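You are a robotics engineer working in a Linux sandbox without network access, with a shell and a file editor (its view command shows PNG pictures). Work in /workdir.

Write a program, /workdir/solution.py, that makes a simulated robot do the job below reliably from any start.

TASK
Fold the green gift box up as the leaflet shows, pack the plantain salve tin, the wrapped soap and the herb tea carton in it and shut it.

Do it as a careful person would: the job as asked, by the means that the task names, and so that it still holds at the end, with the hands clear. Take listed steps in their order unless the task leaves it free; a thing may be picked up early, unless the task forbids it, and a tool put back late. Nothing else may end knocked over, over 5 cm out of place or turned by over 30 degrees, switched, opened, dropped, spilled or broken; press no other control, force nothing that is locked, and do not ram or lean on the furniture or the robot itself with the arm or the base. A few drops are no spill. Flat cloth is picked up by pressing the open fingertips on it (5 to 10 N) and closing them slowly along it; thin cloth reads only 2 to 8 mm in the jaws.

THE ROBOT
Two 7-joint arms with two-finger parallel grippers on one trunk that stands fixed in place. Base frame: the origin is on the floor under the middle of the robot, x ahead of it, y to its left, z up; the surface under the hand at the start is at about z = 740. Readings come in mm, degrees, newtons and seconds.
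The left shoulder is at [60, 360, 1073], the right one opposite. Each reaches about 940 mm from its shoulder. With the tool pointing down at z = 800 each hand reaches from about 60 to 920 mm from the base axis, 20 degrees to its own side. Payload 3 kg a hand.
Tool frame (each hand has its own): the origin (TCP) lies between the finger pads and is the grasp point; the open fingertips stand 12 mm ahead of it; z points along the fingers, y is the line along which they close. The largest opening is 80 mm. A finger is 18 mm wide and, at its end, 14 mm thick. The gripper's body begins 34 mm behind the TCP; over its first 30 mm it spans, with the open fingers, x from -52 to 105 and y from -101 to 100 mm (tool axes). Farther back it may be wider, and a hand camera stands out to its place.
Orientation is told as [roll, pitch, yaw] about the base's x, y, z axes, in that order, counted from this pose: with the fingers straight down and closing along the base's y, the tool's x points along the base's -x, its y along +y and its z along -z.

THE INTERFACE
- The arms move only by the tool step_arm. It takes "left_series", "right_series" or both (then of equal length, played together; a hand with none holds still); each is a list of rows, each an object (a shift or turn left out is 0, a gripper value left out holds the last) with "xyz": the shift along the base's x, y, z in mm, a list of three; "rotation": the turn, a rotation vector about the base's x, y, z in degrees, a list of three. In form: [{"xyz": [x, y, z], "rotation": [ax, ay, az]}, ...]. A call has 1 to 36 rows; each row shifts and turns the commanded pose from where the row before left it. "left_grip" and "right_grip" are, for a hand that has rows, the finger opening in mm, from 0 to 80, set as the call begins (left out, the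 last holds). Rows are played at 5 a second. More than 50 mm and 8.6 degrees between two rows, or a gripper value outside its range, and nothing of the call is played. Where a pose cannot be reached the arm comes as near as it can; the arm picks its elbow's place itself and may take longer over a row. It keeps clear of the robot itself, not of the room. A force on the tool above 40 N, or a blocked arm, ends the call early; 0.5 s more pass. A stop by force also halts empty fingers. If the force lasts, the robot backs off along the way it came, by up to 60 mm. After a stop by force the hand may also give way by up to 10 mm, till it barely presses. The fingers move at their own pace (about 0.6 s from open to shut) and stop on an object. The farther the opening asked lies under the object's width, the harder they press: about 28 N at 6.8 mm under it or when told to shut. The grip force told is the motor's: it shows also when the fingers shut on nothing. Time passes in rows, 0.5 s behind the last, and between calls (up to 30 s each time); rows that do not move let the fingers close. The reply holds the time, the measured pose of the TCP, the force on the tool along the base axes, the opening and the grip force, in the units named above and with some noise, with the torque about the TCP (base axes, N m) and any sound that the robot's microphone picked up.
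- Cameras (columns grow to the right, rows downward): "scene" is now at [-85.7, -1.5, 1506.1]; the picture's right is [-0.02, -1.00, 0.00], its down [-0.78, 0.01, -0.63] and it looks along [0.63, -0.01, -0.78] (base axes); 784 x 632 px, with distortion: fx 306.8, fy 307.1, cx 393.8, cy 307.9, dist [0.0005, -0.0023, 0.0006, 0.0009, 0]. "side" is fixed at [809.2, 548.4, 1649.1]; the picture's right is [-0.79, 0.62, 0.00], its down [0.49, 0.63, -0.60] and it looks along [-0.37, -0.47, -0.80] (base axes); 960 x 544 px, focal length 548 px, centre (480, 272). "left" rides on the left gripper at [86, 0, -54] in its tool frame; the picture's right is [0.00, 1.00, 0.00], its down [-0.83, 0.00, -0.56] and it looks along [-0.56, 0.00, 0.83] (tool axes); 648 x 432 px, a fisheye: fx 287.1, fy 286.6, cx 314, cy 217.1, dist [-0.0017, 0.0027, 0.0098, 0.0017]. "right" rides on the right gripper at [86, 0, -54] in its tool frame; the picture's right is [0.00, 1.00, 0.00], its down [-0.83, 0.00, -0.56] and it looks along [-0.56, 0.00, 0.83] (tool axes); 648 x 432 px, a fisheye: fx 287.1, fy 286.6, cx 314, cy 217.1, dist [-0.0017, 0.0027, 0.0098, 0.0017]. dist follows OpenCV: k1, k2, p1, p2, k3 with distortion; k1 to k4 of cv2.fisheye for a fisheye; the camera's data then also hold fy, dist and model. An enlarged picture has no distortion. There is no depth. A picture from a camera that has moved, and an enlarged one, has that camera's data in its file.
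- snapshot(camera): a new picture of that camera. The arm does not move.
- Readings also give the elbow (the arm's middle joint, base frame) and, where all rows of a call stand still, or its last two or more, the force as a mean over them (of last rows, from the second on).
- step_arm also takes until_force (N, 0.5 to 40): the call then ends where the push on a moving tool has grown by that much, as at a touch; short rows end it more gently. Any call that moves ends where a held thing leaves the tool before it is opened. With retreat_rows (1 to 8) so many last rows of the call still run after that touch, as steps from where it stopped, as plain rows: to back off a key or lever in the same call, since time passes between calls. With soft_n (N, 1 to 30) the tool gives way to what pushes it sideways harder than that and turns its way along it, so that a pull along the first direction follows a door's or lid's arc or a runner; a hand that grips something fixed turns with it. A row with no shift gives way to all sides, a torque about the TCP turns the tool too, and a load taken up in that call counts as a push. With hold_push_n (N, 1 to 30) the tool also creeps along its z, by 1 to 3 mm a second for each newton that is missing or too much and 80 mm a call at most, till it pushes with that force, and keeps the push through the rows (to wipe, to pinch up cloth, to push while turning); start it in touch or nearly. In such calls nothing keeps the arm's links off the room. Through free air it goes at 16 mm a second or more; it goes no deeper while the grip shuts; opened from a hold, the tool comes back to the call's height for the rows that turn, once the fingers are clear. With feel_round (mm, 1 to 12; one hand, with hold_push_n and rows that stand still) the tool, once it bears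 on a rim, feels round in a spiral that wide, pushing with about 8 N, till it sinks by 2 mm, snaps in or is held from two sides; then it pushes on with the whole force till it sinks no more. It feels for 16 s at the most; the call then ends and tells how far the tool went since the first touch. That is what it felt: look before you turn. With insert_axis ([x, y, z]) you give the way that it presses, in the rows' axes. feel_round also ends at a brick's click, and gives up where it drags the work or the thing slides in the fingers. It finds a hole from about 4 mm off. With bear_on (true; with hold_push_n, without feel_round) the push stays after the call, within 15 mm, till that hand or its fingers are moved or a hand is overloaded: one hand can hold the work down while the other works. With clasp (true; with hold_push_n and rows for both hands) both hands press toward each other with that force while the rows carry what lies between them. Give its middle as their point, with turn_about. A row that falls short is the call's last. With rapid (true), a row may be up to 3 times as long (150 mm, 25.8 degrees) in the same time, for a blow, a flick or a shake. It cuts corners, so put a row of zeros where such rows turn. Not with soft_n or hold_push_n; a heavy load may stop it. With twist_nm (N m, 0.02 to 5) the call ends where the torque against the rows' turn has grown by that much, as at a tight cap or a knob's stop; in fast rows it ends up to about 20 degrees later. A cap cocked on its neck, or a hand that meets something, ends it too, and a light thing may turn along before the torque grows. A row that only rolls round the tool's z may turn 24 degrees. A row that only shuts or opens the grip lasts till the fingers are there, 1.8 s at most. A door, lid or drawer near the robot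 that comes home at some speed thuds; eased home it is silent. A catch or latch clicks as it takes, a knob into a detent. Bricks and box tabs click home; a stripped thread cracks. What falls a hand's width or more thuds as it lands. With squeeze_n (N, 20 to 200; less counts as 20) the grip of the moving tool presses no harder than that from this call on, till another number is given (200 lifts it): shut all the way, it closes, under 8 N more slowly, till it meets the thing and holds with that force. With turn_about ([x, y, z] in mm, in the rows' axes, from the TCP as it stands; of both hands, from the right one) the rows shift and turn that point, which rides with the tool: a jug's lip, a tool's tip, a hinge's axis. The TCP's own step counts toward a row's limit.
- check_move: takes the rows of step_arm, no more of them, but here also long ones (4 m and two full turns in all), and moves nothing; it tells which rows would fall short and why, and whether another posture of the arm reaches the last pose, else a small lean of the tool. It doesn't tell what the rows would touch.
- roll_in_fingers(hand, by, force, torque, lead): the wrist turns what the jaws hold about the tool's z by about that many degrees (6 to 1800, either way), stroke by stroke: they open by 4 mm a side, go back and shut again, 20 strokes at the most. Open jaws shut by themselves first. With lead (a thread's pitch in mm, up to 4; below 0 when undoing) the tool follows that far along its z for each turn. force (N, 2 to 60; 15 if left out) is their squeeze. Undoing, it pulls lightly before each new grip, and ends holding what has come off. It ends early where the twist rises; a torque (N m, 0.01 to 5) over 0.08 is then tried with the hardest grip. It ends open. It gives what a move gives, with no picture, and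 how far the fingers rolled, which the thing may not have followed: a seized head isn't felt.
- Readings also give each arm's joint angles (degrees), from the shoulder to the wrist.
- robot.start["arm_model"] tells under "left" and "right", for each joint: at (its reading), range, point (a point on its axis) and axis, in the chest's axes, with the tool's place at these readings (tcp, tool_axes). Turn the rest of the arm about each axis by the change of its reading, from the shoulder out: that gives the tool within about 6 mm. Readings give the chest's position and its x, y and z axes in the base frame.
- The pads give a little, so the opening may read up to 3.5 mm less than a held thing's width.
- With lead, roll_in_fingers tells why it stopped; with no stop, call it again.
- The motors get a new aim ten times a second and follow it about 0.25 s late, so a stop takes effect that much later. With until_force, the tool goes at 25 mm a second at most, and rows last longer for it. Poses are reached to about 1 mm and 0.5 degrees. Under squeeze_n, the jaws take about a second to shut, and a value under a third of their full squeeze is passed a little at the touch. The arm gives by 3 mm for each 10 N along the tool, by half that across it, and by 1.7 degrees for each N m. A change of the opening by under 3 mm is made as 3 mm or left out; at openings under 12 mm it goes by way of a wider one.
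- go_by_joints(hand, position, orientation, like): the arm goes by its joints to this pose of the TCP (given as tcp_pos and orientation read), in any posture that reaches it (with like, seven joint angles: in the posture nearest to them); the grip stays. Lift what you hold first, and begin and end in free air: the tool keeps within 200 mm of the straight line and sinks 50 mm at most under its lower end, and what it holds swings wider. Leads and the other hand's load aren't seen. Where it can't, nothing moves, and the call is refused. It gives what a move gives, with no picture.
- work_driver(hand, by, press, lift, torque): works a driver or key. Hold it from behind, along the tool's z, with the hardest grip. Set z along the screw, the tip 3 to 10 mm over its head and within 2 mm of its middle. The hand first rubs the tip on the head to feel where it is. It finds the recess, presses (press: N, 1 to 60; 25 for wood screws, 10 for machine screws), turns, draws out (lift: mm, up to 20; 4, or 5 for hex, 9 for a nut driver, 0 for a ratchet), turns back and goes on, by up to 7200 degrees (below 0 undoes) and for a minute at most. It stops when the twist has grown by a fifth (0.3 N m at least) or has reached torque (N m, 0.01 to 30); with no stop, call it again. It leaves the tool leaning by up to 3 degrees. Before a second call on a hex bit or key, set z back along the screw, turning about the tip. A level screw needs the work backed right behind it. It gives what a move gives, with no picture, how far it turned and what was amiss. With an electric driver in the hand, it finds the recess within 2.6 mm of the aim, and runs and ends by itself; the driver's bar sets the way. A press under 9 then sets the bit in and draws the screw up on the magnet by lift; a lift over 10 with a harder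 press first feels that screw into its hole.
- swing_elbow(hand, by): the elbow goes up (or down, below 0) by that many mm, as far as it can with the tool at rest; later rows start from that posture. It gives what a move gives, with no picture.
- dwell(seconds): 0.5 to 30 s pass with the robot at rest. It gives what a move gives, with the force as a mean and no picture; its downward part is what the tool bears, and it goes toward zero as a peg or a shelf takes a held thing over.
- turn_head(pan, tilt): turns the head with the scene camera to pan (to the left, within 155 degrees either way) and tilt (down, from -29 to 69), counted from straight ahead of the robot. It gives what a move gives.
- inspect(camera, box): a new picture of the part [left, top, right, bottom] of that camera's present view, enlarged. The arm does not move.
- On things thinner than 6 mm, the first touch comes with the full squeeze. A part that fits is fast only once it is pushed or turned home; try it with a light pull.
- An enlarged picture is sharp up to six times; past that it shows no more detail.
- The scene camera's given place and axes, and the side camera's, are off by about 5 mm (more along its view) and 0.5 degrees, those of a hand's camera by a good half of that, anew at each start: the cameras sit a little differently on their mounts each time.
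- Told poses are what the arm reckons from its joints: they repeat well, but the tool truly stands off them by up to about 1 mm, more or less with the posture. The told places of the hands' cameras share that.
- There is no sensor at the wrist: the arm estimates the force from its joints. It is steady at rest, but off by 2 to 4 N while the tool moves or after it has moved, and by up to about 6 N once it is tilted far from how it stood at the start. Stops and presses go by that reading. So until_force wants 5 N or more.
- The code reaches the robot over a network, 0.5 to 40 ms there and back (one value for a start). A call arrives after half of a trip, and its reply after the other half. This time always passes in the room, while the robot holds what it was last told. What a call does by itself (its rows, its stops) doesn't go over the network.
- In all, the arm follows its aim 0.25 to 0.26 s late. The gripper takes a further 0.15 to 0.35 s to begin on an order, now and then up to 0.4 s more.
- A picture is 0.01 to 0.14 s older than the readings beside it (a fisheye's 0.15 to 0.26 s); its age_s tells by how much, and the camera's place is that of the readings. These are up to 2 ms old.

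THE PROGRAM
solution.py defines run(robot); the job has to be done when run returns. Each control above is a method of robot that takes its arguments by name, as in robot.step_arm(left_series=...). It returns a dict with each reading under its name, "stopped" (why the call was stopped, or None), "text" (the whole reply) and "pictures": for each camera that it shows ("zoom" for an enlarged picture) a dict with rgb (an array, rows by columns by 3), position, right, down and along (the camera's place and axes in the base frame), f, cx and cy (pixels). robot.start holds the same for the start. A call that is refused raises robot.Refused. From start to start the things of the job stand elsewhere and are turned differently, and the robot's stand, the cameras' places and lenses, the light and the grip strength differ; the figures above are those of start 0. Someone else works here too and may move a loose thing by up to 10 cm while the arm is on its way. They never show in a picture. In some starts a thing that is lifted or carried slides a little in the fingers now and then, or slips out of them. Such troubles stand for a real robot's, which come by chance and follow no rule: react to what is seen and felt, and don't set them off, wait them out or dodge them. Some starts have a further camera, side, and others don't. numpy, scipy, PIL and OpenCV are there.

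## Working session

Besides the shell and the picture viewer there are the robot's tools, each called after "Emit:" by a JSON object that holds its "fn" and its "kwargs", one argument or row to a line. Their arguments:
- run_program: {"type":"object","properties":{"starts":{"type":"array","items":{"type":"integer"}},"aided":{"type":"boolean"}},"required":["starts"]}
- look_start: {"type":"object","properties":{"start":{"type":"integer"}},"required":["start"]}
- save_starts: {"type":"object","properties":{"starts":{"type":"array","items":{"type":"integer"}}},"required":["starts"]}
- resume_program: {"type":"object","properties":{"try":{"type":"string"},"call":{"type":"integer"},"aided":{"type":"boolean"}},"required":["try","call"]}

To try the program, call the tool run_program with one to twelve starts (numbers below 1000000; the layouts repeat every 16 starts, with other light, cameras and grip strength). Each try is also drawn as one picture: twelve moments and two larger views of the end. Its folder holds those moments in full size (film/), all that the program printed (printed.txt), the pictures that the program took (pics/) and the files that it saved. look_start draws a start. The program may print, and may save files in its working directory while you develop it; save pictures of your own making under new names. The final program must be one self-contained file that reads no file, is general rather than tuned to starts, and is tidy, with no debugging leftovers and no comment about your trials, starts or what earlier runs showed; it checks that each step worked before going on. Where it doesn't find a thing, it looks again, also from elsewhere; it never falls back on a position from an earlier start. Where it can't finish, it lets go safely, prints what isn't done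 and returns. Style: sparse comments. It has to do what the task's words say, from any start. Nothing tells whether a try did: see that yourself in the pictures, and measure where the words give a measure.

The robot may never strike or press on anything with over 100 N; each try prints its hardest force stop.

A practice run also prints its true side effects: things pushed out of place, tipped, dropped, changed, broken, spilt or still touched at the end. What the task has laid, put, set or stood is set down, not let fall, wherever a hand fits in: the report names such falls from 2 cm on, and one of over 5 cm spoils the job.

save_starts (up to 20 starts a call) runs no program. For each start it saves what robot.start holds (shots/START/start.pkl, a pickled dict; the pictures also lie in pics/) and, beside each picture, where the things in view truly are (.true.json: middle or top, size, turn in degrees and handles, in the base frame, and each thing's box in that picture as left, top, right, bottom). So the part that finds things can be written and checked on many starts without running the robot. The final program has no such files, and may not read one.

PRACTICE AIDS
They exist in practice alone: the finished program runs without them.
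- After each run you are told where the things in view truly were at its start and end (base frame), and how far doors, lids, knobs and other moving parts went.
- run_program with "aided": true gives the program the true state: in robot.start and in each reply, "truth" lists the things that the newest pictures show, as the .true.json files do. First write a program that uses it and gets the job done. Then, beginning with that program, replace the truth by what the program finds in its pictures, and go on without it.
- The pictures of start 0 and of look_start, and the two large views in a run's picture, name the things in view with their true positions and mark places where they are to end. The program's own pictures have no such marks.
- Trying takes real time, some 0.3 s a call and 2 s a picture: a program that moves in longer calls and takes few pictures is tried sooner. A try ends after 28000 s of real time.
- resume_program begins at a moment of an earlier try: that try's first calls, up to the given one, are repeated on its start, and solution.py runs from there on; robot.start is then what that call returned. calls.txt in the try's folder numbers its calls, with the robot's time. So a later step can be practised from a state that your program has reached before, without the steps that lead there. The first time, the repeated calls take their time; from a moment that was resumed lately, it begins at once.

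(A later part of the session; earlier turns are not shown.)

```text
truly, at the end (base frame, mm): green gift box middle [507.0, 0.0, 742.0], turned -90.0 degrees; plantain salve tin middle [505.0, 0.0, 752.0], turned -159.0 degrees; green gift box inside top [511.0, 0.0, 743.0], turned -90.0 degrees; wrapped soap middle [507.0, 49.0, 752.0], turned -2.0 degrees; herb tea carton middle [509.0, -52.0, 752.0], turned 3.0 degrees; green gift box left wall top middle [506.0, 91.0, 798.0], turned to 94.9 degrees (shut 90.0, open 0.0); green gift box right wall top middle [508.0, -90.0, 798.0], turned to 94.1 degrees (shut 90.0, open 0.0); green gift box left outer wall middle [506.0, 94.0, 770.0], turned to 89.6 degrees (shut 90.0, open 0.0); green gift box right outer wall middle [508.0, -93.0, 770.0], turned to 89.5 degrees (shut 90.0, open 0.0); green gift box left front ear middle [476.0, 90.0, 769.0], turned to 89.4 degrees (shut 90.0, open 0.0); green gift box right front ear middle [478.0, -90.0, 769.0], turned to 89.4 degrees (shut 90.0, open 0.0); green gift box left inner wall middle [506.0, 87.0, 770.0], turned to 85.2 degrees (shut 90.0, open 0.0); green gift box left back ear middle [535.0, 91.0, 768.0], turned to 89.5 degrees (shut 90.0, open 0.0); green gift box right inner wall middle [508.0, -86.0, 770.0], turned to 85.1 degrees (shut 90.0, open 0.0); green gift box left lid wing middle [507.0, 80.0, 776.0], turned to 95.9 degrees (shut 90.0, open 0.0); green gift box right back ear middle [536.0, -90.0, 768.0], turned to 89.5 degrees (shut 90.0, open 0.0)
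truly, parts that move: green gift box left inner wall turns from 90 (shut) to 0 (open) degrees: 0 at the start, 0 to 106.7 on the way, 85.2 at the end; green gift box left back ear turns from 90 (shut) to 0 (open) degrees: 0 at the start, -26.6 to 135.1 on the way, 89.5 at the end; green gift box left wall top turns from 90 (shut) to 0 (open) degrees: 0 at the start, -0.2 to 99.3 on the way, 94.9 at the end; green gift box left outer wall turns from 90 (shut) to 0 (open) degrees: -0 at the start, -0 to 90.4 on the way, 89.6 at the end; green gift box left lid wing turns from 90 (shut) to 0 (open) degrees: 0 at the start, -0.4 to 161 on the way, 95.9 at the end; green gift box right lid wing turns from 90 (shut) to 0 (open) degrees: 0 at the start, 0 to 159.4 on the way, 95 at the end; green gift box left front ear turns from 90 (shut) to 0 (open) degrees: -0 at the start, -12.6 to 131.1 on the way, 89.4 at the end; green gift box back wall turns from 90 (shut) to 0 (open) degrees: -0 at the start, -0 to 147.3 on the way, 91.3 at the end
The box is folded, packed and shut.

start 93: the program ran to its end; ended at 964 s after 541 calls; force stops 0; side effects: none; picture: runs/095_start93/film.png
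truly, at the start (base frame, mm): green gift box middle [505.0, -92.0, 741.0], turned -52.0 degrees; plantain salve tin middle [573.0, 215.0, 749.0], turned 123.0 degrees; green gift box inside top [508.0, -90.0, 743.0], turned -52.0 degrees; wrapped soap middle [699.0, 197.0, 749.0], turned -63.0 degrees; herb tea carton middle [424.0, -301.0, 749.0], turned 173.0 degrees; green gift box right front ear middle [512.0, -230.0, 741.0], turned to -0.0 degrees (shut 90.0, open 0.0); green gift box front wall middle [441.0, -142.0, 741.0], turned to 0.0 degrees (shut 90.0, open 0.0); green gift box right outer wall middle [580.0, -188.0, 741.0], turned to -0.0 degrees (shut 90.0, open 0.0); green gift box right wall top middle [600.0, -213.0, 741.0], turned to 0.0 degrees (shut 90.0, open 0.0); green gift box right inner wall middle [619.0, -238.0, 741.0], turned to 0.0 degrees (shut 90.0, open 0.0); green gift box left lid wing middle [567.0, 88.0, 741.0], turned to 0.0 degrees (shut 90.0, open 0.0); green gift box tuck flap middle [690.0, 54.0, 741.0], turned to -0.0 degrees (shut 90.0, open 0.0); green gift box right back ear middle [637.0, -132.0, 741.0], turned to 0.0 degrees (shut 90.0, open 0.0); green gift box lid middle [631.0, 7.0, 741.0], turned to -0.0 degrees (shut 90.0, open 0.0); green gift box left front ear middle [372.0, -53.0, 741.0], turned to -0.0 degrees (shut 90.0, open 0.0); green gift box left back ear middle [497.0, 45.0, 741.0], turned to 0.0 degrees (shut 90.0, open 0.0)
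truly, at the end (base frame, mm): green gift box middle [430.0, -11.0, 742.0], turned -101.0 degrees; plantain salve tin middle [426.0, -8.0, 752.0], turned 119.0 degrees; green gift box inside top [434.0, -12.0, 743.0], turned -101.0 degrees; wrapped soap middle [441.0, 39.0, 752.0], turned -14.0 degrees; herb tea carton middle [424.0, -60.0, 753.0], turned 171.0 degrees; green gift box right wall top middle [413.0, -100.0, 798.0], turned to 93.6 degrees (shut 90.0, open 0.0); green gift box right back ear middle [441.0, -105.0, 768.0], turned to 89.5 degrees (shut 90.0, open 0.0); green gift box right outer wall middle [412.0, -103.0, 770.0], turned to 89.5 degrees (shut 90.0, open 0.0); green gift box left wall top middle [447.0, 77.0, 798.0], turned to 94.8 degrees (shut 90.0, open 0.0); green gift box right inner wall middle [413.0, -96.0, 770.0], turned to 85.6 degrees (shut 90.0, open 0.0); green gift box right lid wing middle [415.0, -90.0, 776.0], turned to 96.5 degrees (shut 90.0, open 0.0); green gift box left outer wall middle [447.0, 81.0, 770.0], turned to 89.5 degrees (shut 90.0, open 0.0); green gift box right front ear middle [383.0, -94.0, 769.0], turned to 89.4 degrees (shut 90.0, open 0.0); green gift box left front ear middle [417.0, 83.0, 769.0], turned to 89.4 degrees (shut 90.0, open 0.0); green gift box left inner wall middle [446.0, 74.0, 770.0], turned to 84.4 degrees (shut 90.0, open 0.0); green gift box left back ear middle [475.0, 72.0, 768.0], turned to 89.5 degrees (shut 90.0, open 0.0)
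truly, parts that move: green gift box right front ear turns from 90 (shut) to 0 (open) degrees: -0 at the start, -17.5 to 135.9 on the way, 89.4 at the end; green gift box front wall turns from 90 (shut) to 0 (open) degrees: 0 at the start, 0 to 142.6 on the way, 89.2 at the end; green gift box right outer wall turns from 90 (shut) to 0 (open) degrees: -0 at the start, -0 to 90.4 on the way, 89.5 at the end; green gift box right wall top turns from 90 (shut) to 0 (open) degrees: 0 at the start, -0.2 to 94.9 on the way, 93.6 at the end; green gift box right inner wall turns from 90 (shut) to 0 (open) degrees: 0 at the start, -0.1 to 110.7 on the way, 85.6 at the end; green gift box left lid wing turns from 90 (shut) to 0 (open) degrees: 0 at the start, 0 to 161.7 on the way, 95.8 at the end; green gift box tuck flap turns from 90 (shut) to 0 (open) degrees: -0 at the start, -0 to 111.4 on the way, 88.3 at the end; green gift box right back ear turns from 90 (shut) to 0 (open) degrees: 0 at the start, -27.8 to 136.4 on the way, 89.5 at the end
The box is folded, packed and shut.

start 94: the program ran to its end; ended at 1016 s after 567 calls; force stops 0; side effects: none; picture: runs/095_start94/film.png
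truly, at the start (base frame, mm): green gift box middle [547.0, -97.0, 741.0], turned -109.0 degrees; plantain salve tin middle [524.0, 192.0, 749.0], turned 2.0 degrees; green gift box inside top [551.0, -98.0, 743.0], turned -109.0 degrees; wrapped soap middle [680.0, 127.0, 749.0], turned 22.0 degrees; herb tea carton middle [584.0, -406.0, 749.0], turned 92.0 degrees; green gift box right inner wall middle [485.0, -272.0, 741.0], turned to 0.0 degrees (shut 90.0, open 0.0); green gift box right wall top middle [495.0, -242.0, 741.0], turned to 0.0 degrees (shut 90.0, open 0.0); green gift box right outer wall middle [506.0, -212.0, 741.0], turned to -0.0 degrees (shut 90.0, open 0.0); green gift box right back ear middle [584.0, -230.0, 741.0], turned to 0.0 degrees (shut 90.0, open 0.0); green gift box left front ear middle [509.0, 36.0, 741.0], turned to -0.0 degrees (shut 90.0, open 0.0); green gift box left inner wall middle [609.0, 77.0, 741.0], turned to 0.0 degrees (shut 90.0, open 0.0); green gift box left wall top middle [598.0, 48.0, 741.0], turned to 0.0 degrees (shut 90.0, open 0.0); green gift box right front ear middle [434.0, -177.0, 741.0], turned to -0.0 degrees (shut 90.0, open 0.0); green gift box left outer wall middle [587.0, 18.0, 741.0], turned to -0.0 degrees (shut 90.0, open 0.0); green gift box right lid wing middle [664.0, -248.0, 741.0], turned to 0.0 degrees (shut 90.0, open 0.0); green gift box back wall middle [623.0, -124.0, 741.0], turned to -0.0 degrees (shut 90.0, open 0.0)
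truly, at the end (base frame, mm): green gift box middle [443.0, -7.0, 742.0], turned -95.0 degrees; plantain salve tin middle [442.0, -6.0, 752.0], turned 1.0 degrees; green gift box inside top [447.0, -8.0, 743.0], turned -95.0 degrees; wrapped soap middle [450.0, 41.0, 752.0], turned -8.0 degrees; herb tea carton middle [443.0, -57.0, 753.0], turned -2.0 degrees; green gift box right wall top middle [436.0, -97.0, 798.0], turned to 93.9 degrees (shut 90.0, open 0.0); green gift box left wall top middle [451.0, 82.0, 798.0], turned to 94.9 degrees (shut 90.0, open 0.0); green gift box right back ear middle [465.0, -100.0, 768.0], turned to 89.5 degrees (shut 90.0, open 0.0); green gift box right outer wall middle [435.0, -101.0, 770.0], turned to 89.5 degrees (shut 90.0, open 0.0); green gift box right inner wall middle [436.0, -93.0, 770.0], turned to 85.4 degrees (shut 90.0, open 0.0); green gift box right lid wing middle [437.0, -87.0, 776.0], turned to 96.2 degrees (shut 90.0, open 0.0); green gift box right front ear middle [406.0, -95.0, 769.0], turned to 89.4 degrees (shut 90.0, open 0.0); green gift box left outer wall middle [452.0, 86.0, 770.0], turned to 89.5 degrees (shut 90.0, open 0.0); green gift box left front ear middle [421.0, 85.0, 769.0], turned to 89.4 degrees (shut 90.0, open 0.0); green gift box left back ear middle [480.0, 80.0, 768.0], turned to 89.5 degrees (shut 90.0, open 0.0); green gift box left inner wall middle [451.0, 79.0, 770.0], turned to 84.4 degrees (shut 90.0, open 0.0)
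truly, parts that move: green gift box right inner wall turns from 90 (shut) to 0 (open) degrees: 0 at the start, -0.1 to 110.4 on the way, 85.4 at the end; green gift box right wall top turns from 90 (shut) to 0 (open) degrees: 0 at the start, -0.2 to 94.9 on the way, 93.9 at the end; green gift box right outer wall turns from 90 (shut) to 0 (open) degrees: -0 at the start, -0 to 90.4 on the way, 89.5 at the end; green gift box right back ear turns from 90 (shut) to 0 (open) degrees: 0 at the start, -26.2 to 135 on the way, 89.5 at the end; green gift box left front ear turns from 90 (shut) to 0 (open) degrees: -0 at the start, -16.1 to 134.9 on the way, 89.4 at the end; green gift box left inner wall turns from 90 (shut) to 0 (open) degrees: 0 at the start, 0 to 107.1 on the way, 84.4 at the end; green gift box left wall top turns from 90 (shut) to 0 (open) degrees: 0 at the start, -0.1 to 99.5 on the way, 94.9 at the end; green gift box right front ear turns from 90 (shut) to 0 (open) degrees: -0 at the start, -16.1 to 132.4 on the way, 89.4 at the end
The box is folded, packed and shut.

start 95: the program ran to its end; ended at 1017 s after 580 calls; force stops 0; side effects: none; picture: runs/095_start95/film.png
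truly, at the start (base frame, mm): green gift box middle [611.0, -10.0, 741.0], turned -89.0 degrees; plantain salve tin middle [721.0, 208.0, 749.0], turned -94.0 degrees; green gift box inside top [615.0, -10.0, 743.0], turned -89.0 degrees; wrapped soap middle [591.0, 286.0, 749.0], turned 25.0 degrees; herb tea carton middle [736.0, -393.0, 749.0], turned -177.0 degrees; green gift box left inner wall middle [607.0, 175.0, 741.0], turned to 0.0 degrees (shut 90.0, open 0.0); green gift box left wall top middle [608.0, 143.0, 741.0], turned to 0.0 degrees (shut 90.0, open 0.0); green gift box left front ear middle [529.0, 101.0, 741.0], turned to -0.0 degrees (shut 90.0, open 0.0); green gift box left outer wall middle [608.0, 112.0, 741.0], turned to -0.0 degrees (shut 90.0, open 0.0); green gift box left back ear middle [688.0, 104.0, 741.0], turned to 0.0 degrees (shut 90.0, open 0.0); green gift box front wall middle [530.0, -12.0, 741.0], turned to -0.0 degrees (shut 90.0, open 0.0); green gift box right inner wall middle [615.0, -195.0, 741.0], turned to 0.0 degrees (shut 90.0, open 0.0); green gift box right wall top middle [614.0, -164.0, 741.0], turned to 0.0 degrees (shut 90.0, open 0.0); green gift box right outer wall middle [613.0, -132.0, 741.0], turned to -0.0 degrees (shut 90.0, open 0.0); green gift box right front ear middle [534.0, -125.0, 741.0], turned to -0.0 degrees (shut 90.0, open 0.0); green gift box left lid wing middle [770.0, 96.0, 741.0], turned to 0.0 degrees (shut 90.0, open 0.0)
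truly, at the end (base frame, mm): green gift box middle [588.0, -4.0, 742.0], turned -93.0 degrees; plantain salve tin middle [585.0, -4.0, 752.0], turned -96.0 degrees; green gift box inside top [592.0, -4.0, 743.0], turned -93.0 degrees; wrapped soap middle [591.0, 44.0, 752.0], turned -5.0 degrees; herb tea carton middle [587.0, -55.0, 753.0], turned 179.0 degrees; green gift box right wall top middle [583.0, -94.0, 798.0], turned to 94.9 degrees (shut 90.0, open 0.0); green gift box left wall top middle [593.0, 86.0, 798.0], turned to 94.9 degrees (shut 90.0, open 0.0); green gift box right front ear middle [553.0, -92.0, 769.0], turned to 89.5 degrees (shut 90.0, open 0.0); green gift box right outer wall middle [582.0, -97.0, 770.0], turned to 89.6 degrees (shut 90.0, open 0.0); green gift box left front ear middle [563.0, 88.0, 769.0], turned to 89.4 degrees (shut 90.0, open 0.0); green gift box right inner wall middle [583.0, -90.0, 770.0], turned to 85.3 degrees (shut 90.0, open 0.0); green gift box right lid wing middle [584.0, -84.0, 776.0], turned to 94.7 degrees (shut 90.0, open 0.0); green gift box left outer wall middle [593.0, 90.0, 770.0], turned to 89.6 degrees (shut 90.0, open 0.0); green gift box right back ear middle [611.0, -95.0, 768.0], turned to 89.5 degrees (shut 90.0, open 0.0); green gift box left inner wall middle [593.0, 83.0, 770.0], turned to 85.0 degrees (shut 90.0, open 0.0); green gift box left lid wing middle [593.0, 76.0, 776.0], turned to 94.6 degrees (shut 90.0, open 0.0)
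truly, parts that move: green gift box left inner wall turns from 90 (shut) to 0 (open) degrees: 0 at the start, 0 to 107.8 on the way, 85 at the end; green gift box left wall top turns from 90 (shut) to 0 (open) degrees: 0 at the start, 0 to 99.3 on the way, 94.9 at the end; green gift box left front ear turns from 90 (shut) to 0 (open) degrees: -0 at the start, -14 to 131.4 on the way, 89.4 at the end; green gift box left outer wall turns from 90 (shut) to 0 (open) degrees: -0 at the start, -0.5 to 90.4 on the way, 89.6 at the end; green gift box left back ear turns from 90 (shut) to 0 (open) degrees: 0 at the start, -24.3 to 132.7 on the way, 89.5 at the end; green gift box front wall turns from 90 (shut) to 0 (open) degrees: -0 at the start, -0 to 141.5 on the way, 89.2 at the end; green gift box right inner wall turns from 90 (shut) to 0 (open) degrees: 0 at the start, 0 to 110.7 on the way, 85.3 at the end; green gift box right wall top turns from 90 (shut) to 0 (open) degrees: 0 at the start, 0 to 95.1 on the way, 94.9 at the end
The box is folded, packed and shut.

start 96: the program ran to its end; ended at 1005 s after 538 calls; force stops 4, the hardest at 44 N; side effects: none; picture: runs/095_start96/film.png
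truly, at the start (base frame, mm): green gift box middle [545.0, -32.0, 741.0], turned -144.0 degrees; plantain salve tin middle [485.0, 407.0, 749.0], turned -113.0 degrees; green gift box inside top [547.0, -35.0, 743.0], turned -144.0 degrees; wrapped soap middle [626.0, 228.0, 749.0], turned -72.0 degrees; herb tea carton middle [502.0, -347.0, 749.0], turned -119.0 degrees; green gift box right lid wing middle [557.0, -223.0, 741.0], turned to 0.0 degrees (shut 90.0, open 0.0); green gift box right back ear middle [501.0, -163.0, 741.0], turned to 0.0 degrees (shut 90.0, open 0.0); green gift box lid middle [640.0, -162.0, 741.0], turned to -0.0 degrees (shut 90.0, open 0.0); green gift box right outer wall middle [447.0, -104.0, 741.0], turned to -0.0 degrees (shut 90.0, open 0.0); green gift box back wall middle [593.0, -98.0, 741.0], turned to -0.0 degrees (shut 90.0, open 0.0); green gift box right wall top middle [421.0, -123.0, 741.0], turned to 0.0 degrees (shut 90.0, open 0.0); green gift box right inner wall middle [396.0, -141.0, 741.0], turned to 0.0 degrees (shut 90.0, open 0.0); green gift box tuck flap middle [685.0, -223.0, 741.0], turned to -0.0 degrees (shut 90.0, open 0.0); green gift box right front ear middle [407.0, -34.0, 741.0], turned to -0.0 degrees (shut 90.0, open 0.0); green gift box left lid wing middle [723.0, -101.0, 741.0], turned to 0.0 degrees (shut 90.0, open 0.0); green gift box left back ear middle [683.0, -30.0, 741.0], turned to 0.0 degrees (shut 90.0, open 0.0)
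truly, at the end (base frame, mm): green gift box middle [449.0, -2.0, 742.0], turned -92.0 degrees; plantain salve tin middle [446.0, -1.0, 752.0], turned -115.0 degrees; green gift box inside top [453.0, -3.0, 743.0], turned -92.0 degrees; wrapped soap middle [453.0, 48.0, 752.0], turned -5.0 degrees; herb tea carton middle [451.0, -53.0, 753.0], turned -179.0 degrees; green gift box right wall top middle [446.0, -93.0, 798.0], turned to 93.8 degrees (shut 90.0, open 0.0); green gift box left wall top middle [452.0, 88.0, 798.0], turned to 94.9 degrees (shut 90.0, open 0.0); green gift box right outer wall middle [446.0, -96.0, 770.0], turned to 89.5 degrees (shut 90.0, open 0.0); green gift box right back ear middle [475.0, -94.0, 768.0], turned to 89.5 degrees (shut 90.0, open 0.0); green gift box left outer wall middle [453.0, 91.0, 770.0], turned to 89.5 degrees (shut 90.0, open 0.0); green gift box right inner wall middle [446.0, -89.0, 770.0], turned to 85.5 degrees (shut 90.0, open 0.0); green gift box left back ear middle [481.0, 87.0, 768.0], turned to 89.5 degrees (shut 90.0, open 0.0); green gift box right lid wing middle [447.0, -82.0, 776.0], turned to 96.6 degrees (shut 90.0, open 0.0); green gift box right front ear middle [416.0, -91.0, 769.0], turned to 89.4 degrees (shut 90.0, open 0.0); green gift box left inner wall middle [452.0, 84.0, 770.0], turned to 84.8 degrees (shut 90.0, open 0.0); green gift box left front ear middle [422.0, 89.0, 769.0], turned to 89.4 degrees (shut 90.0, open 0.0)
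truly, parts that move: green gift box right lid wing turns from 90 (shut) to 0 (open) degrees: 0 at the start, 0 to 162.3 on the way, 96.6 at the end; green gift box right back ear turns from 90 (shut) to 0 (open) degrees: 0 at the start, -27.8 to 138.1 on the way, 89.5 at the end; green gift box lid turns from 90 (shut) to 0 (open) degrees: -0 at the start, -0 to 91.3 on the way, 91.3 at the end; green gift box right outer wall turns from 90 (shut) to 0 (open) degrees: -0 at the start, -0 to 90.4 on the way, 89.5 at the end; green gift box back wall turns from 90 (shut) to 0 (open) degrees: -0 at the start, -0 to 148.1 on the way, 91.3 at the end; green gift box right wall top turns from 90 (shut) to 0 (open) degrees: 0 at the start, -0.1 to 95.1 on the way, 93.8 at the end; green gift box right inner wall turns from 90 (shut) to 0 (open) degrees: 0 at the start, -0.1 to 111.9 on the way, 85.5 at the end; green gift box tuck flap turns from 90 (shut) to 0 (open) degrees: -0 at the start, -0 to 109.6 on the way, 88.3 at the end
The box is folded, packed and shut.
```

```bash
cd /workdir && ls runs/095_start88 runs/095_start88/pics | head -80; cat runs/095_start88/calls.txt | cut -c1-160 | head -70; grep -n "cameras disagree" -B45 -A25 solution.py
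```

```text
runs/095_start88:
calls.txt
film
film.png
pics
printed.txt
solution.py

runs/095_start88/pics:
000_left.json
000_left.png
000_right.json
000_right.png
000_scene.json
000_scene.png
000_side.json
000_side.png
005_scene.json
005_scene.png
006_zoom.json
006_zoom.png
007_zoom.json
007_zoom.png
009_zoom.json
009_zoom.png
010_zoom.json
010_zoom.png
013_zoom.json
013_zoom.png
014_zoom.json
014_zoom.png
029_scene.json
029_scene.png
030_zoom.json
030_zoom.png
031_zoom.json
031_zoom.png
033_zoom.json
033_zoom.png
034_zoom.json
034_zoom.png
037_zoom.json
037_zoom.png
038_zoom.json
038_zoom.png
053_scene.json
053_scene.png
054_zoom.json
054_zoom.png
055_zoom.json
055_zoom.png
057_zoom.json
057_zoom.png
058_zoom.json
058_zoom.png
061_zoom.json
061_zoom.png
062_zoom.json
062_zoom.png
1 1.9 s step_arm
2 2.8 s go_by_joints
3 3.7 s go_by_joints
4 4.8 s turn_head
5 4.8 s snapshot
6 4.9 s inspect
7 5.5 s inspect
8 8.1 s step_arm
9 8.1 s inspect
10 8.1 s inspect
11 11.9 s step_arm
12 11.9 s inspect
13 12.0 s inspect
14 14.9 s step_arm
15 17.1 s step_arm
16 18.6 s step_arm
17 20.7 s step_arm
18 24.4 s step_arm
19 25.4 s go_by_joints
20 26.5 s go_by_joints
21 27.4 s step_arm
22 28.1 s go_by_joints
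23 28.8 s go_by_joints
24 29.8 s turn_head
25 29.8 s snapshot
26 29.9 s inspect
27 30.4 s inspect
28 33.0 s step_arm
29 33.0 s inspect
30 33.1 s inspect
31 36.9 s step_arm
32 36.9 s inspect
33 37.0 s inspect
34 39.8 s step_arm
35 42.0 s step_arm
36 43.5 s step_arm
37 45.6 s step_arm
38 49.1 s step_arm
39 50.2 s go_by_joints
40 51.2 s go_by_joints
41 52.1 s step_arm
42 52.8 s go_by_joints
43 53.5 s go_by_joints
44 54.5 s turn_head
45 54.5 s snapshot
46 54.6 s inspect
47 55.2 s inspect
48 57.8 s step_arm
49 57.8 s inspect
50 57.9 s inspect
51 61.6 s step_arm
52 61.7 s inspect
53 61.7 s inspect
54 64.7 s step_arm
55 66.8 s step_arm
56 68.3 s step_arm
57 70.4 s step_arm
58 73.9 s step_arm
59 75.0 s go_by_joints
60 76.0 s go_by_joints
61 77.6 s step_arm
62 79.7 s step_arm
63 81.2 s step_arm
64 83.3 s step_arm
65 84.4 s step_arm
66 85.1 s go_by_joints
67 85.8 s go_by_joints
478-
479-
480-def fit_box(view, guesses, loose):
481-    """The fit whose edges show best: a panel in front of another one shows only by its cut edge."""
482-    fits = [fit_edges(view, fit_silhouette(view, guess, loose), loose) for guess in guesses]
483-    return max(fits, key=lambda box: Edges(box, view, 2).score)
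484-
485-
486-def search_box(view, box):
487-    """Finds a box of this shape anywhere in the picture."""
488-    worth, found = green_mask(view, 4) - 0.5, []
489-    rows, columns = worth.shape
490-    padded = np.pad(worth, ((rows // 2,) * 2, (columns // 2,) * 2), constant_values=-0.5)
491-    for yaw in range(0, 360, 6):
492-        trial = Box(box.x, box.y, yaw, box.folds)
493-        for _ in range(2):
494-            shape = np.float32(silhouette(trial, view, 4))
495-            _, score, _, corner = cv2.minMaxLoc(cv2.matchTemplate(padded, shape, cv2.TM_CCORR))
496-            middle = trial.world(MIDDLE)
497-            pixel = view.project(middle) + 4 * (vec(corner) - (columns // 2, rows // 2))
498-            ray = vec((pixel - view.centre) / view.f, 1) @ view.axes
499-            dx, dy, _ = view.eye + ray * (TABLE_Z - view.eye[2]) / ray[2] - middle
500-            trial = Box(trial.x + dx, trial.y + dy, yaw, box.folds)
501-        found.append((score, trial))
502-    return max(found, key=lambda result: result[0])[1]
503-
504-
505-def fit_cameras(shots, blank):
506-    """Finds how each camera sits on its mount from (camera, view) pairs that all show the flat blank."""
507-    cameras = sorted({camera for camera, _ in shots})
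508-    spread = np.concatenate([vec(5, 5, 8, 0.5, 0.5, 0.5) * (1 if camera == 'scene' else 0.55) for camera in cameras])
509-    edges = [Edges(fit_box(view, [blank], []), view, 5) for _, view in shots]
510-
511-    def misfit(v):
512-        errors = dict(zip(cameras, v[3:].reshape(-1, 6)))
513-        for camera, view in shots:
514-            view.correct(errors[camera])
515-        gaps = np.concatenate([e.gaps(Box(*v[:3])) for e in edges])
516-        return np.r_[gaps / (1 + gaps ** 2) ** 0.25, 3 * v[3:] / spread]
517-    values = np.r_[blank.values([]), 0 * spread]
518-    for _ in range(2):
519-        values = least_squares(misfit, values, max_nfev=15).x
520-        misfit(values)
521-        edges = [Edges(Box(*values[:3]), view, 2.5) for _, view in shots]
522-    if min(e.share for e in edges) < 0.6:
523:        raise Trouble('the cameras disagree about the blank')
524-    return Box(*values[:3]), dict(zip(cameras, values[3:].reshape(-1, 6)))
525-
526-
527-def line_strength(view, frame, lengths, depths):
528-    """For lines on the table along the frame's X, over how much of their length the colour changes sharply."""
529-    pixels = view.project(frame.world(grid(lengths, depths, 0)))
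530-    colour = sample(np.dstack([view.light, 1.5 * view.tint]), pixels)
531-    colour[sample(view.green, pixels) > 0] = np.nan
532-    kernel = np.float32(np.repeat((0.4, -1.33, 0, 1.33, -0.4), (3, 3, 1, 3, 3)))[:, None]
533-    steps = np.tanh(np.linalg.norm(cv2.filter2D(colour, -1, kernel), axis=2)) ** 2
534-    return np.nansum(steps, axis=1) / (np.isfinite(steps).sum(axis=1) + 20)
535-
536-
537-def find_front_edge(views):
538-    """A frame on the table's front edge, straight ahead of the robot, with Y into the table."""
539-    lengths, depths = np.arange(-350, 300, 5.0), np.arange(280, 640, 1.5)  # beyond the robot's own trunk
540-    scores = {yaw: np.prod([line_strength(view, Box(0, 0, yaw), lengths, depths) for view in views], axis=0)
541-              for yaw in np.arange(-108, -72, 0.5)}
542-    yaw = max(scores, key=lambda yaw: scores[yaw].max())
543-    if scores[yaw].max() < 0.33 ** len(views):
544-        raise Trouble("the table's edge is not to be seen")
545-    return Box(depths[scores[yaw].argmax()] / -sin(yaw), 0, yaw)
546-
547-
548-def find_right_end(view, edge):
```

View /workdir/runs/095_start88/film.png

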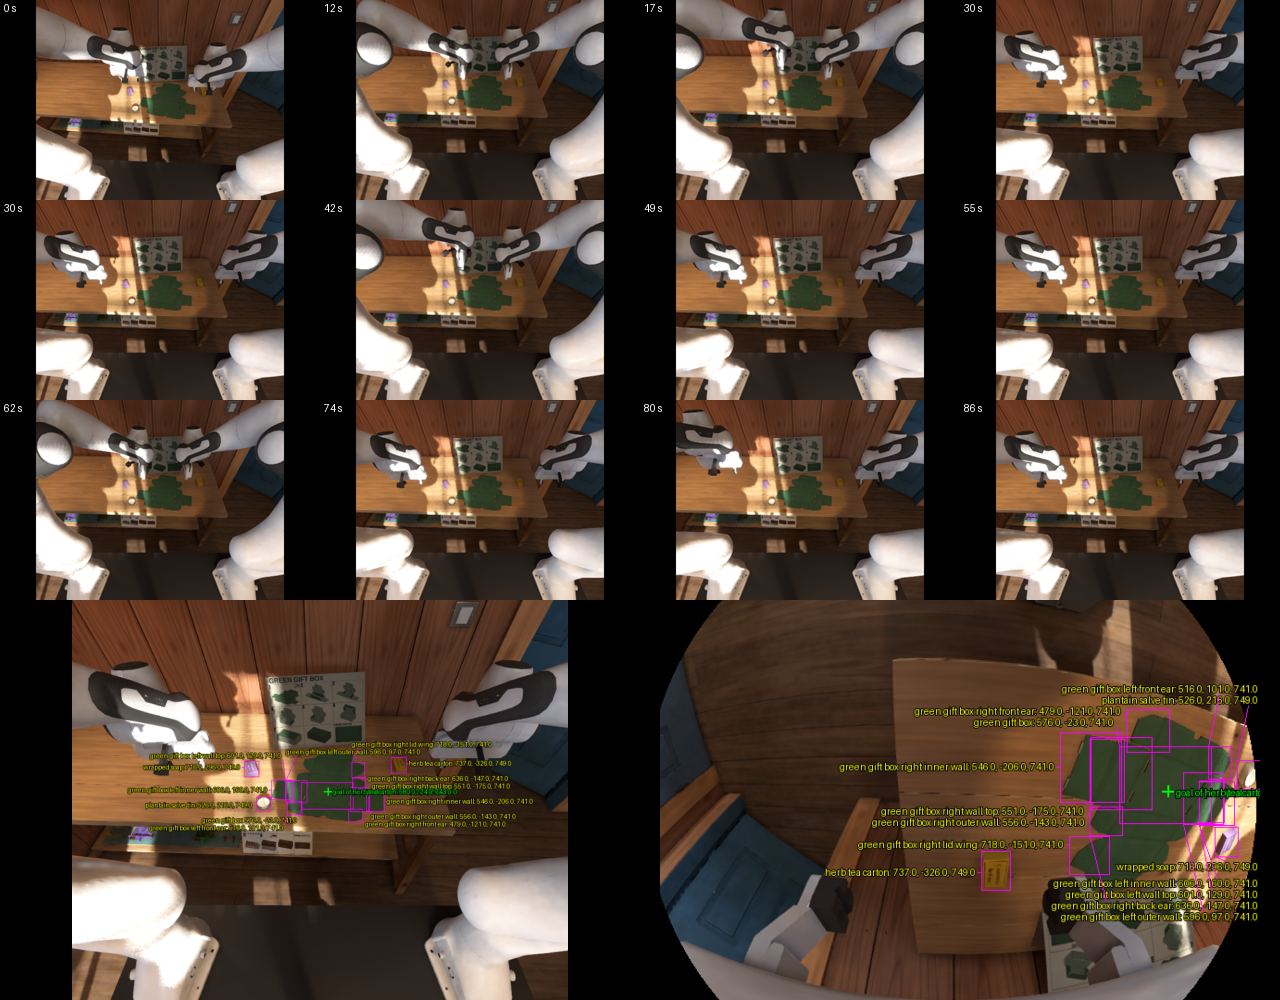

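```bash
cd /workdir && sed -n 1,480p solution.py
```

```text
"""Folds a roll-end gift box from its flat blank, packs three things in it and shuts it.

Box axes: X along the front wall, Y toward the lid, Z up, origin on the table under the middle of the floor.
Lengths are in mm, angles in degrees.
"""
from contextlib import suppress
from functools import cached_property

import cv2
import numpy as np
from scipy.optimize import least_squares
from scipy.spatial.transform import Rotation

TABLE_Z = 740.0
CARD = 3.0
AXES = {'x': (1, 0, 0), 'y': (0, 1, 0), 'z': (0, 0, 1)}
HAND = {-1: 'left', 1: 'right'}


def vec(*v):
    return np.hstack(v).astype(float)


def unit(v):
    return v / np.linalg.norm(v, axis=-1, keepdims=True)


def sin(a):
    return np.sin(np.radians(a))


def cos(a):
    return np.cos(np.radians(a))


def wrap(a, period=360):
    return (a + period / 2) % period - period / 2


def rot(axis, a):
    x, y, z = AXES[axis] if isinstance(axis, str) else axis
    k = np.array([[0, -z, y], [z, 0, -x], [-y, x, 0]], float)
    return np.eye(3) + sin(a) * k + (1 - cos(a)) * k @ k


def mirrored(half):
    return half + [(-x, y) for x, y in half[::-1]]


def make_panels():
    """name: (parent, point on the crease, axis of the fold, outline in the flat blank)"""
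    notch = [(10.5 * cos(a), -108.6 + 10.5 * sin(a)) for a in (75, 45, 20, 0)]
    corner = [(55.5 + 22 * cos(a), 239 + 22 * sin(a)) for a in (0, 22.5, 45, 67.5, 90)]
    ear = [(90, 55.5), (133.5, 55.5), (138, 59.6), (138, 90.9), (113.2, 105.5), (90, 107)]
    inner = [(157.1, 49.4), (211, 46.4), (211, 37), (214, 35), (214, 19), (211, 17)]
    wing = [(82, 112), (92, 114), (102, 119), (112, 128), (122, 141), (130, 154.5), (130, 187), (82, 204)]
    panels = {
        'floor': (None, (0, 0), (0, 0), mirrored([(90, -52.4), (93.2, -52.4), (93.2, 52.4), (90, 52.4)])),
        'front': ('floor', (0, -52.4), (-1, 0), mirrored(notch + [(90, -108.6), (90, -52.4)])),
        'back': ('floor', (0, 52.4), (1, 0), mirrored([(90, 52.4), (90, 109.5), (82, 109.5)])),
        'lid': ('back', (0, 109.5), (1, 0), mirrored([(82, 109.5), (82, 211)])),
        'tuck': ('lid', (0, 211), (1, 0), mirrored([(77.5, 211)] + corner)),
    }
    for s in HAND:
        def side(points, t=1):
            return [(s * x, t * y) for x, y in points]
        panels['front ear', s] = ('front', (90 * s, 0), (0, -s), side(ear, -1))
        panels['back ear', s] = ('back', (90 * s, 0), (0, -s), side(ear))
        panels['wing', s] = ('lid', (82 * s, 0), (0, -s), side(wing))
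        panels['outer', s] = ('floor', (93.2 * s, 0), (0, -s),
                              side([(93.2, -53.5), (150.2, -53.5), (150.2, 53.5), (93.2, 53.5)]))
        panels['top', s] = (('outer', s), (150.2 * s, 0), (0, -s),
                            side([(150.2, -49.7), (157.1, -49.4), (157.1, 49.4), (150.2, 49.7)]))
        panels['inner', s] = (('top', s), (157.1 * s, 0), (0, -s), side(inner) + side(inner[::-1], -1))
    return panels


PANELS = make_panels()
MIDDLE = vec(0, 40, 0)  # of the flat blank


class Box:
    """Where the box stands and how far each crease is folded."""

    def __init__(self, x, y, yaw, folds=None):
        self.x, self.y, self.yaw = x, y, yaw
        self.folds = dict(folds or dict.fromkeys(PANELS, 0.0))

    def but(self, folds):
        return Box(self.x, self.y, self.yaw, {**self.folds, **folds})

    def values(self, names):
        return vec(self.x, self.y, self.yaw, *(self.folds[name] for name in names))

    def with_values(self, values, names):
        return Box(*values[:3], {**self.folds, **dict(zip(names, values[3:]))})

    @property
    def axes(self):
        return rot('z', self.yaw)

    def world(self, p):
        return np.asarray(p, float) @ self.axes.T + (self.x, self.y, TABLE_Z)

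    def local(self, p):
        return (np.asarray(p, float) - (self.x, self.y, TABLE_Z)) @ self.axes

    @cached_property
    def frames(self):
        """For each panel, the turn and shift from the flat blank to box axes."""
        out = {None: (np.eye(3), np.zeros(3))}
        for name, (parent, point, axis, _) in PANELS.items():
            turn, shift = out[parent]
            fold, hinge = rot((*axis, 0), self.folds[name]), vec(*point, CARD / 2)
            out[name] = turn @ fold, shift + turn @ (hinge - fold @ hinge)
        return out

    def on(self, name, x, y, z=0.0):
        """A point of the flat blank, carried along by its panel, in box axes; z = 0 is the outer face."""
        turn, shift = self.frames[name]
        return turn @ vec(x, y, z) + shift

    def normal(self, name):
        """Points from a panel's outer face to its inner one."""
        return self.frames[name][0][:, 2]

    def placed(self):
        """The turns and shifts of all panels from the flat blank to the base frame."""
        turns, shifts = zip(*(self.frames[name] for name in PANELS))
        return self.axes @ np.array(turns), self.world(shifts)

    def carry(self, panels, flat):
        turns, shifts = self.placed()
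        return np.einsum('nij,nj->ni', turns[panels], flat) + shifts[panels]

    def faces(self, eye):
        """For each panel, the z of the face that is turned to the eye."""
        turns, shifts = self.placed()
        return CARD * (((eye - shifts) * turns[:, :, 2]).sum(axis=1) > 0)

TIP = 12.0  # from the TCP to the fingertips
DOWN = np.diag([-1.0, 1.0, -1.0])


class Trouble(Exception):
    """A step did not work out."""


def stance(spin=0, right=0, front=0):
    """A hand's axes in box axes. Unspun it closes along X with its camera in front; it leans right and to the front."""
    return rot('x', front) @ rot('y', right) @ rot('z', 90 + spin) @ DOWN


def from_side(s, lean):
    """Reaching in from side s, closing along Y, camera on top."""
    return stance(-90 * s, lean * s)


def camera_out(s, lean=0):
    """Upright on side s, closing along Y, camera away from the box."""
    return stance(90 * s, lean * s)


class Arms:
    """Moves the fingertips through poses, each a point and a matrix of tool axes in the base frame."""

    def __init__(self, robot):
        self.robot, self.reply = robot, robot.start
        self.aim = {s: self.pose(s) for s in HAND}
        self.bearing, self.clicks = {}, 0

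    def pose(self, s):
        axes = Rotation.from_euler('xyz', self.reply[HAND[s] + '_orientation'], degrees=True).as_matrix() @ DOWN
        return vec(self.reply[HAND[s] + '_tcp_pos']) + TIP * axes[:, 2], axes

    def force(self, s):
        return vec(self.reply[HAND[s] + '_ft_force'])

    def opening(self, s):
        return self.reply[HAND[s] + '_grip_width']

    def grips(self, s):
        return self.opening(s) > 1.5 and self.reply[HAND[s] + '_finger_force'] > 8

    def take(self, reply):
        self.reply = reply
        self.clicks += sum(line.count('click') for line in reply['text'].splitlines() if 'heard' in line)

    def wait(self, seconds):
        self.take(self.robot.dwell(seconds=seconds))

    @staticmethod
    def split(s, axes):
        """Lean (a rotation vector) and spin, the spin within the range of that hand's wrist."""
        lean = Rotation.align_vectors([axes[:, 2]], [(0, 0, -1)])[0]
        flat = lean.as_matrix().T @ axes @ DOWN
        spin = np.degrees(np.arctan2(flat[1, 0], flat[0, 0]))
        return vec(*lean.as_rotvec(degrees=True), wrap(spin - 50 * s) + 50 * s)

    @staticmethod
    def uncramped(s, point, axes):
        """Moves an upright pose in free air ahead if it is nearer to the shoulder than the elbow can bend."""
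        if point[2] < TABLE_Z + 125 or axes[2, 2] > -cos(20):
            return point, axes
        return vec(max(point[0], np.interp(-s * point[1], (100, 250), (330, 420))), point[1:]), axes

    def between(self, s, a, b, n):
        u, v = self.split(s, a[1]), self.split(s, b[1])
        for t in np.arange(1, n + 1) / n:
            w = u + t * (v - u)
            lean = Rotation.from_rotvec(w[:3], degrees=True).as_matrix()
            yield a[0] + t * (b[0] - a[0]), lean @ rot('z', w[3]) @ DOWN

    def plan(self, ways, step):
        """Cuts the ways into rows, equally many for both hands."""
        tracks = {s: [self.aim[s]] for s in ways}
        for i in range(max(map(len, ways.values()))):
            legs = {s: (tracks[s][-1], self.uncramped(s, *way[min(i, len(way) - 1)])) for s, way in ways.items()}
            shift = max(np.linalg.norm(b[0] - a[0]) for a, b in legs.values())
            turn = max(np.linalg.norm(self.split(s, b[1]) - self.split(s, a[1])) for s, (a, b) in legs.items())
            rows = int(np.ceil(max(1, shift / step, turn / 6.5) - 1e-6))
            for s, (a, b) in legs.items():
                tracks[s] += self.between(s, a, b, rows)
        return tracks

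    def play(self, tracks, grip, options):
        """Plays one call's worth of rows. Returns why it stopped, if it did."""
        call = {HAND[s] + '_grip': float(width) for s, width in grip.items()}
        for s, track in tracks.items():
            call[HAND[s] + '_series'] = [{'xyz': (q - p - TIP * (b - a)[:, 2]).tolist(),
                                          'rotation': Rotation.from_matrix(b @ a.T).as_rotvec(degrees=True).tolist()}
                                         for (p, a), (q, b) in zip(track, track[1:])]
        self.take(self.robot.step_arm(**call, **options))
        stopped, text = self.reply['stopped'], self.reply['text']
        short = [s for s in tracks if HAND[s] + ' hand out of reach' in text]
        for s, track in tracks.items():
            self.aim[s] = self.pose(s) if stopped or s in short else track[-1]
        if any(np.linalg.norm(self.aim[s][0] - tracks[s][-1][0]) > 10 for s in short):
            return stopped or 'out of reach'
        return stopped

    def move(self, ways, step=40, grip=None, carrying=False, **options):
        """ways: for each hand a list of poses, passed in step with the other's. Returns why it stopped, if it did.

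        Fingers that bear on the card can chatter and trip the force stop; it then goes on more slowly.
        """
        tracks, grip, jolts = self.plan(ways, step), grip or {}, 0
        self.bearing = {s: force for s, force in self.bearing.items() if s not in ways}
        while min(map(len, tracks.values())) > 1:
            part = {s: track[:37] for s, track in tracks.items()}
            stopped = self.play(part, grip, options)
            if not stopped:
                tracks = {s: track[36:] for s, track in tracks.items()}
                continue
            if 'passed its limit' in stopped and jolts < 3:
                jolts, step = jolts + 1, min(step, 8)
            elif carrying or 'left the tool' not in stopped:
                return stopped
            self.bear_again()
            away = sum(np.linalg.norm([p - self.aim[s][0] for p, _ in part[s][:-1]], axis=1) for s in ways)
            tracks = self.plan({s: track[away.argmin() + 1:] for s, track in tracks.items()}, step)
        return None

    def bear_again(self):
        """A stop makes a holding hand give way."""
        for s, force in list(self.bearing.items()):
            aim = self.aim[s]
            self.wait(0.5)
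            self.aim[s] = self.pose(s)
            self.bear(s, force)
            self.aim[s] = aim

    def go(self, ways, step=40, grip=None, **options):
        stopped = self.move(ways, step, grip, **options)
        if stopped:
            raise Trouble(f'a move was cut short: {stopped}')

    def swing(self, s, pose, like):
        """Goes by the joints, into the posture nearest to like (given for the right arm)."""
        point, axes = pose
        self.reply = self.robot.go_by_joints(
            hand=HAND[s], position=(point - TIP * axes[:, 2]).tolist(),
            orientation=Rotation.from_matrix(axes @ DOWN).as_euler('xyz', degrees=True).tolist(),
            like=(vec(like) * (s, 1, s, 1, s, 1, s)).tolist())
        self.aim[s] = self.pose(s) if self.reply['stopped'] else pose

    def set_grip(self, s, width, rows=5, **options):
        self.go({s: [self.aim[s]] * rows}, grip={s: width}, **options)

    def shifted(self, s, *shift):
        return self.aim[s][0] + vec(*shift), self.aim[s][1]

    def bear(self, s, force):
        """Leaves the hand pressing down with this force."""
        for _ in range(8):
            missing = force - self.force(s)[2]
            if missing > 2.5:
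                self.go({s: [self.shifted(s, 0, 0, -missing / 3)]}, 2.5)
        self.bearing[s] = force

    def lift_off(self, s, height):
        sunk = self.pose(s)[0][2] - self.aim[s][0][2]
        self.go({s: [self.shifted(s, 0, 0, dz) for dz in (*np.linspace(1, sunk + 3, 5), sunk + height, sunk + height)]})
        if np.linalg.norm(self.pose(s)[0] - self.aim[s][0]) > 3:
            self.aim[s] = self.pose(s)


GOODS = {'soap': (70, 44, 18), 'carton': (76, 42, 19), 'tin': (53, 53, 18)}
BORDERS = {'soap': (63, 37.6, 1), 'carton': (68.5, 36, -1)}  # of the labels: length, width, light or dark

# Tints are (log R/G, log B/G); those of the goods count from the wood's.
WOOD = vec(0.34, -0.4)
TINTS = {'soap': vec(-0.03, 0.67), 'carton': vec(-0.03, -0.7)}
TINTS_IN_BOX = {'soap': vec(-0.12, 0.62), 'carton': vec(-0.13, -0.8), 'tin': vec(-0.27, 0.14), 'card': vec(-0.62, 0.03)}
GREEN = 0.07


class View:
    """An undistorted picture and its camera."""

    def __init__(self, picture, error):
        self.f, self.centre = picture['f'], vec(picture['cx'], picture['cy']) - 0.5
        self.told = vec(picture['position']), np.array([picture[axis] for axis in ('right', 'down', 'along')], float)
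        self.correct(error)
        rgb = cv2.GaussianBlur(np.float32(picture['rgb']), (0, 0), 0.7)
        logs = np.log(rgb + 4)
        self.light, self.tint = np.logaddexp(logs[..., 0], 3), logs[..., ::2] - logs[..., 1:2]
        wood = (self.tint[..., 0] > 0.2) & (abs(self.tint[..., 1] + 0.47) < 0.22) & (rgb[..., 0] < 245)
        if wood.sum() > 500:  # the table top, the lightest wood in sight, tells the colour cast
            wood &= self.light >= np.percentile(self.light[wood], 60)
            self.tint -= np.median(self.tint[wood], axis=0) - WOOD
        sunlit = np.minimum(rgb[..., 1] - 246, rgb[..., 1] - rgb[..., ::2].max(axis=2) - 5) / 100
        self.green = np.maximum(-self.tint.max(axis=2) - GREEN, np.where(sunlit > 0, sunlit, -np.inf))

    def correct(self, error):
        """error: the camera's shift and turn on its mount."""
        eye, axes = self.told
        self.eye, self.axes = eye + error[:3] @ axes, Rotation.from_rotvec(error[3:], degrees=True).as_matrix() @ axes

    def project(self, points):
        rays = (points - self.eye) @ self.axes.T
        return self.centre + self.f * rays[..., :2] / np.maximum(rays[..., 2:], 1)

    def pixel_size(self, points):
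        return (points - self.eye) @ self.axes[2] / self.f


def sample(image, pixels):
    return cv2.remap(image, np.float32(np.clip(pixels, -9, 9999)), None, cv2.INTER_LINEAR, borderValue=(np.nan,) * 4)


def grid(xs, ys, z):
    return np.stack(np.broadcast_arrays(xs[None], ys[:, None], z), axis=-1).astype(float)


def fill(image, polygon, value=1):
    cv2.fillPoly(image, [np.int32(np.round(np.asarray(polygon) * 16))], value, shift=4)
    return image


class Outline:
    """Points along the edges of all panels, and which of them a camera can see."""

    def __init__(self):
        self.map = np.full((1200, 1200), -1, np.int16)
        rows = []
        for k, (*_, corners) in enumerate(PANELS.values()):
            corners = np.array(corners, float)
            fill(self.map, 2 * corners + 600, k)
            turning = np.sign(cv2.contourArea(np.float32(corners), True))
            for a, b in zip(corners, np.roll(corners, -1, axis=0)):
                n = int(np.linalg.norm(b - a) / 4)
                rows += [(k, *(a + (b - a) * (i + 0.5) / n), *unit(b - a) * turning) for i in range(n)]
        rows = np.array(rows)
        self.panel, self.flat = rows[:, 0].astype(int), rows[:, 1:3]
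        self.along = np.c_[rows[:, 3:], np.zeros(len(rows))]
        self.outward = np.cross(self.along, (0, 0, 1))
        self.cut = self.panel_at(self.flat + 1.2 * self.outward[:, :2]) < 0

    def panel_at(self, flat):
        column, row = np.int32(np.clip(2 * flat + 600.5, 0, 1199)).T
        return self.map[row, column].T

    def hits(self, turns, shifts, eye, points):
        """How far in front of each point its line of sight meets each panel; NaN where it misses."""
        start, ends = (eye - shifts)[:, None] @ turns, (points - shifts[:, None]) @ turns
        part = (CARD / 2 - start[..., 2]) / (ends - start + 1e-9)[..., 2]
        inside = self.panel_at((start + part[..., None] * (ends - start))[..., :2]) == np.arange(len(turns))[:, None]
        return np.where(inside, (1 - part) * np.linalg.norm(points - eye, axis=1), np.nan)

    def seen(self, box, view):
        """Where a green face should end in the picture: panels, points of the flat blank, and the way out in pixels."""
        turns, shifts = box.placed()
        flat = np.c_[self.flat, box.faces(view.eye)[self.panel]]
        points = box.carry(self.panel, flat)
        along, outward = (np.einsum('nij,nj->ni', turns[self.panel], v) for v in (self.along, self.outward))
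        sight = unit(points - view.eye)
        aside = unit(np.cross(sight, along))
        breadth = (aside * outward).sum(axis=1)
        aside *= np.sign(breadth)[:, None]
        hidden = (self.hits(turns, shifts, view.eye, points - aside) > 3).any(axis=0)
        beside = self.hits(turns, shifts, view.eye, points + 3.5 * aside)
        cut_shows = self.cut & ((outward * sight).sum(axis=1) < -0.4) & ~(beside > 3).any(axis=0)
        shown = ~hidden & (abs(breadth) > 0.08) & (np.isnan(beside).all(axis=0) | cut_shows)
        pixels = view.project(points)
        normals = unit(view.project(points + along) - pixels) @ ((0, 1), (-1, 0))
        normals *= np.sign((normals * (view.project(points + aside) - pixels)).sum(axis=1))[:, None]
        shown &= (pixels > 3).all(axis=1) & (pixels < vec(view.green.shape[::-1]) - 4).all(axis=1)
        return self.panel[shown], flat[shown], normals[shown]


OUTLINE = Outline()


class Edges:
    """Pairs the edges that a box should show with the nearest ones in a picture."""

    def __init__(self, box, view, reach):
        panel, flat, normals = OUTLINE.seen(box, view)
        if len(panel) < 20:
            raise Trouble('the box is out of sight')
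        points = box.carry(panel, flat)
        size, pixels = view.pixel_size(points), view.project(points)
        steps = np.arange(-reach - 1, reach + 0.1, 0.5)
        green = sample(view.green, pixels[:, None] + (steps / size[:, None])[..., None] * normals[:, None])
        before, after = green[:, 2:-1], green[:, 3:]
        ends = (green[:, :-3] > 0) & (before > 0) & (after <= 0)
        offsets = np.where(ends, steps[2:-1] + 0.5 * before / np.where(ends, before - after, 1), np.inf)
        offset = offsets[np.arange(len(panel)), abs(offsets).argmin(axis=1)]
        found = np.isfinite(offset)
        self.view, self.share, self.score = view, found.mean(), found.sum() - (~found).sum()
        self.panel, self.flat, self.normals, self.size = panel[found], flat[found], normals[found], size[found]
        self.pixels = pixels[found] + (offset[found] / self.size + 0.5)[:, None] * self.normals

    def gaps(self, box):
        expected = self.view.project(box.carry(self.panel, self.flat))
        return ((expected - self.pixels) * self.normals).sum(axis=1) * self.size


def silhouette(box, view, shrink):
    image = np.zeros((view.green.shape[0] // shrink, view.green.shape[1] // shrink), np.uint8)
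    for (*_, corners), turn, shift, z in zip(PANELS.values(), *box.placed(), box.faces(view.eye)):
        fill(image, (view.project(np.array(corners) @ turn.T[:2] + z * turn[:, 2] + shift) + 0.5) / shrink - 0.5)
    return image


def green_mask(view, shrink):
    rows, columns = (n // shrink for n in view.green.shape)
    green = view.green[:rows * shrink, :columns * shrink] > 0
    return np.float32(green.reshape(rows, shrink, columns, shrink).mean(axis=(1, 3)))


def fit_silhouette(view, guess, loose):
    """Moves the box, then also its loose folds, one value at a time until it covers the green best."""
    worth = 0.4 - green_mask(view, 3)
    start = values = guess.values(loose)

    def cost(v):
        return (worth * silhouette(guess.with_values(v, loose), view, 3)).sum() + abs(v - start)[3:].sum()
    best = cost(values)
    for step in (8, 8, 4, 4, 2, 2, 1):
        for axis in np.eye(len(values)):
            for change in (step * axis, -step * axis):
                while (trial := cost(values + change)) < best:
                    best, values = trial, values + change
    return guess.with_values(values, loose)


def fit_edges(view, box, loose, reaches=(12, 8, 5, 3)):
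    start = box.values(loose)
    for reach in reaches:
        edges = Edges(box, view, reach)
        fit = least_squares(lambda v: np.r_[edges.gaps(box.with_values(v, loose)), 0.1 * (v - start)],
                            box.values(loose), bounds=(start - 25, start + 25), loss='soft_l1', f_scale=reach / 6,
                            max_nfev=12)
        box = box.with_values(fit.x, loose)
    return box


def fit_box(view, guesses, loose):
```

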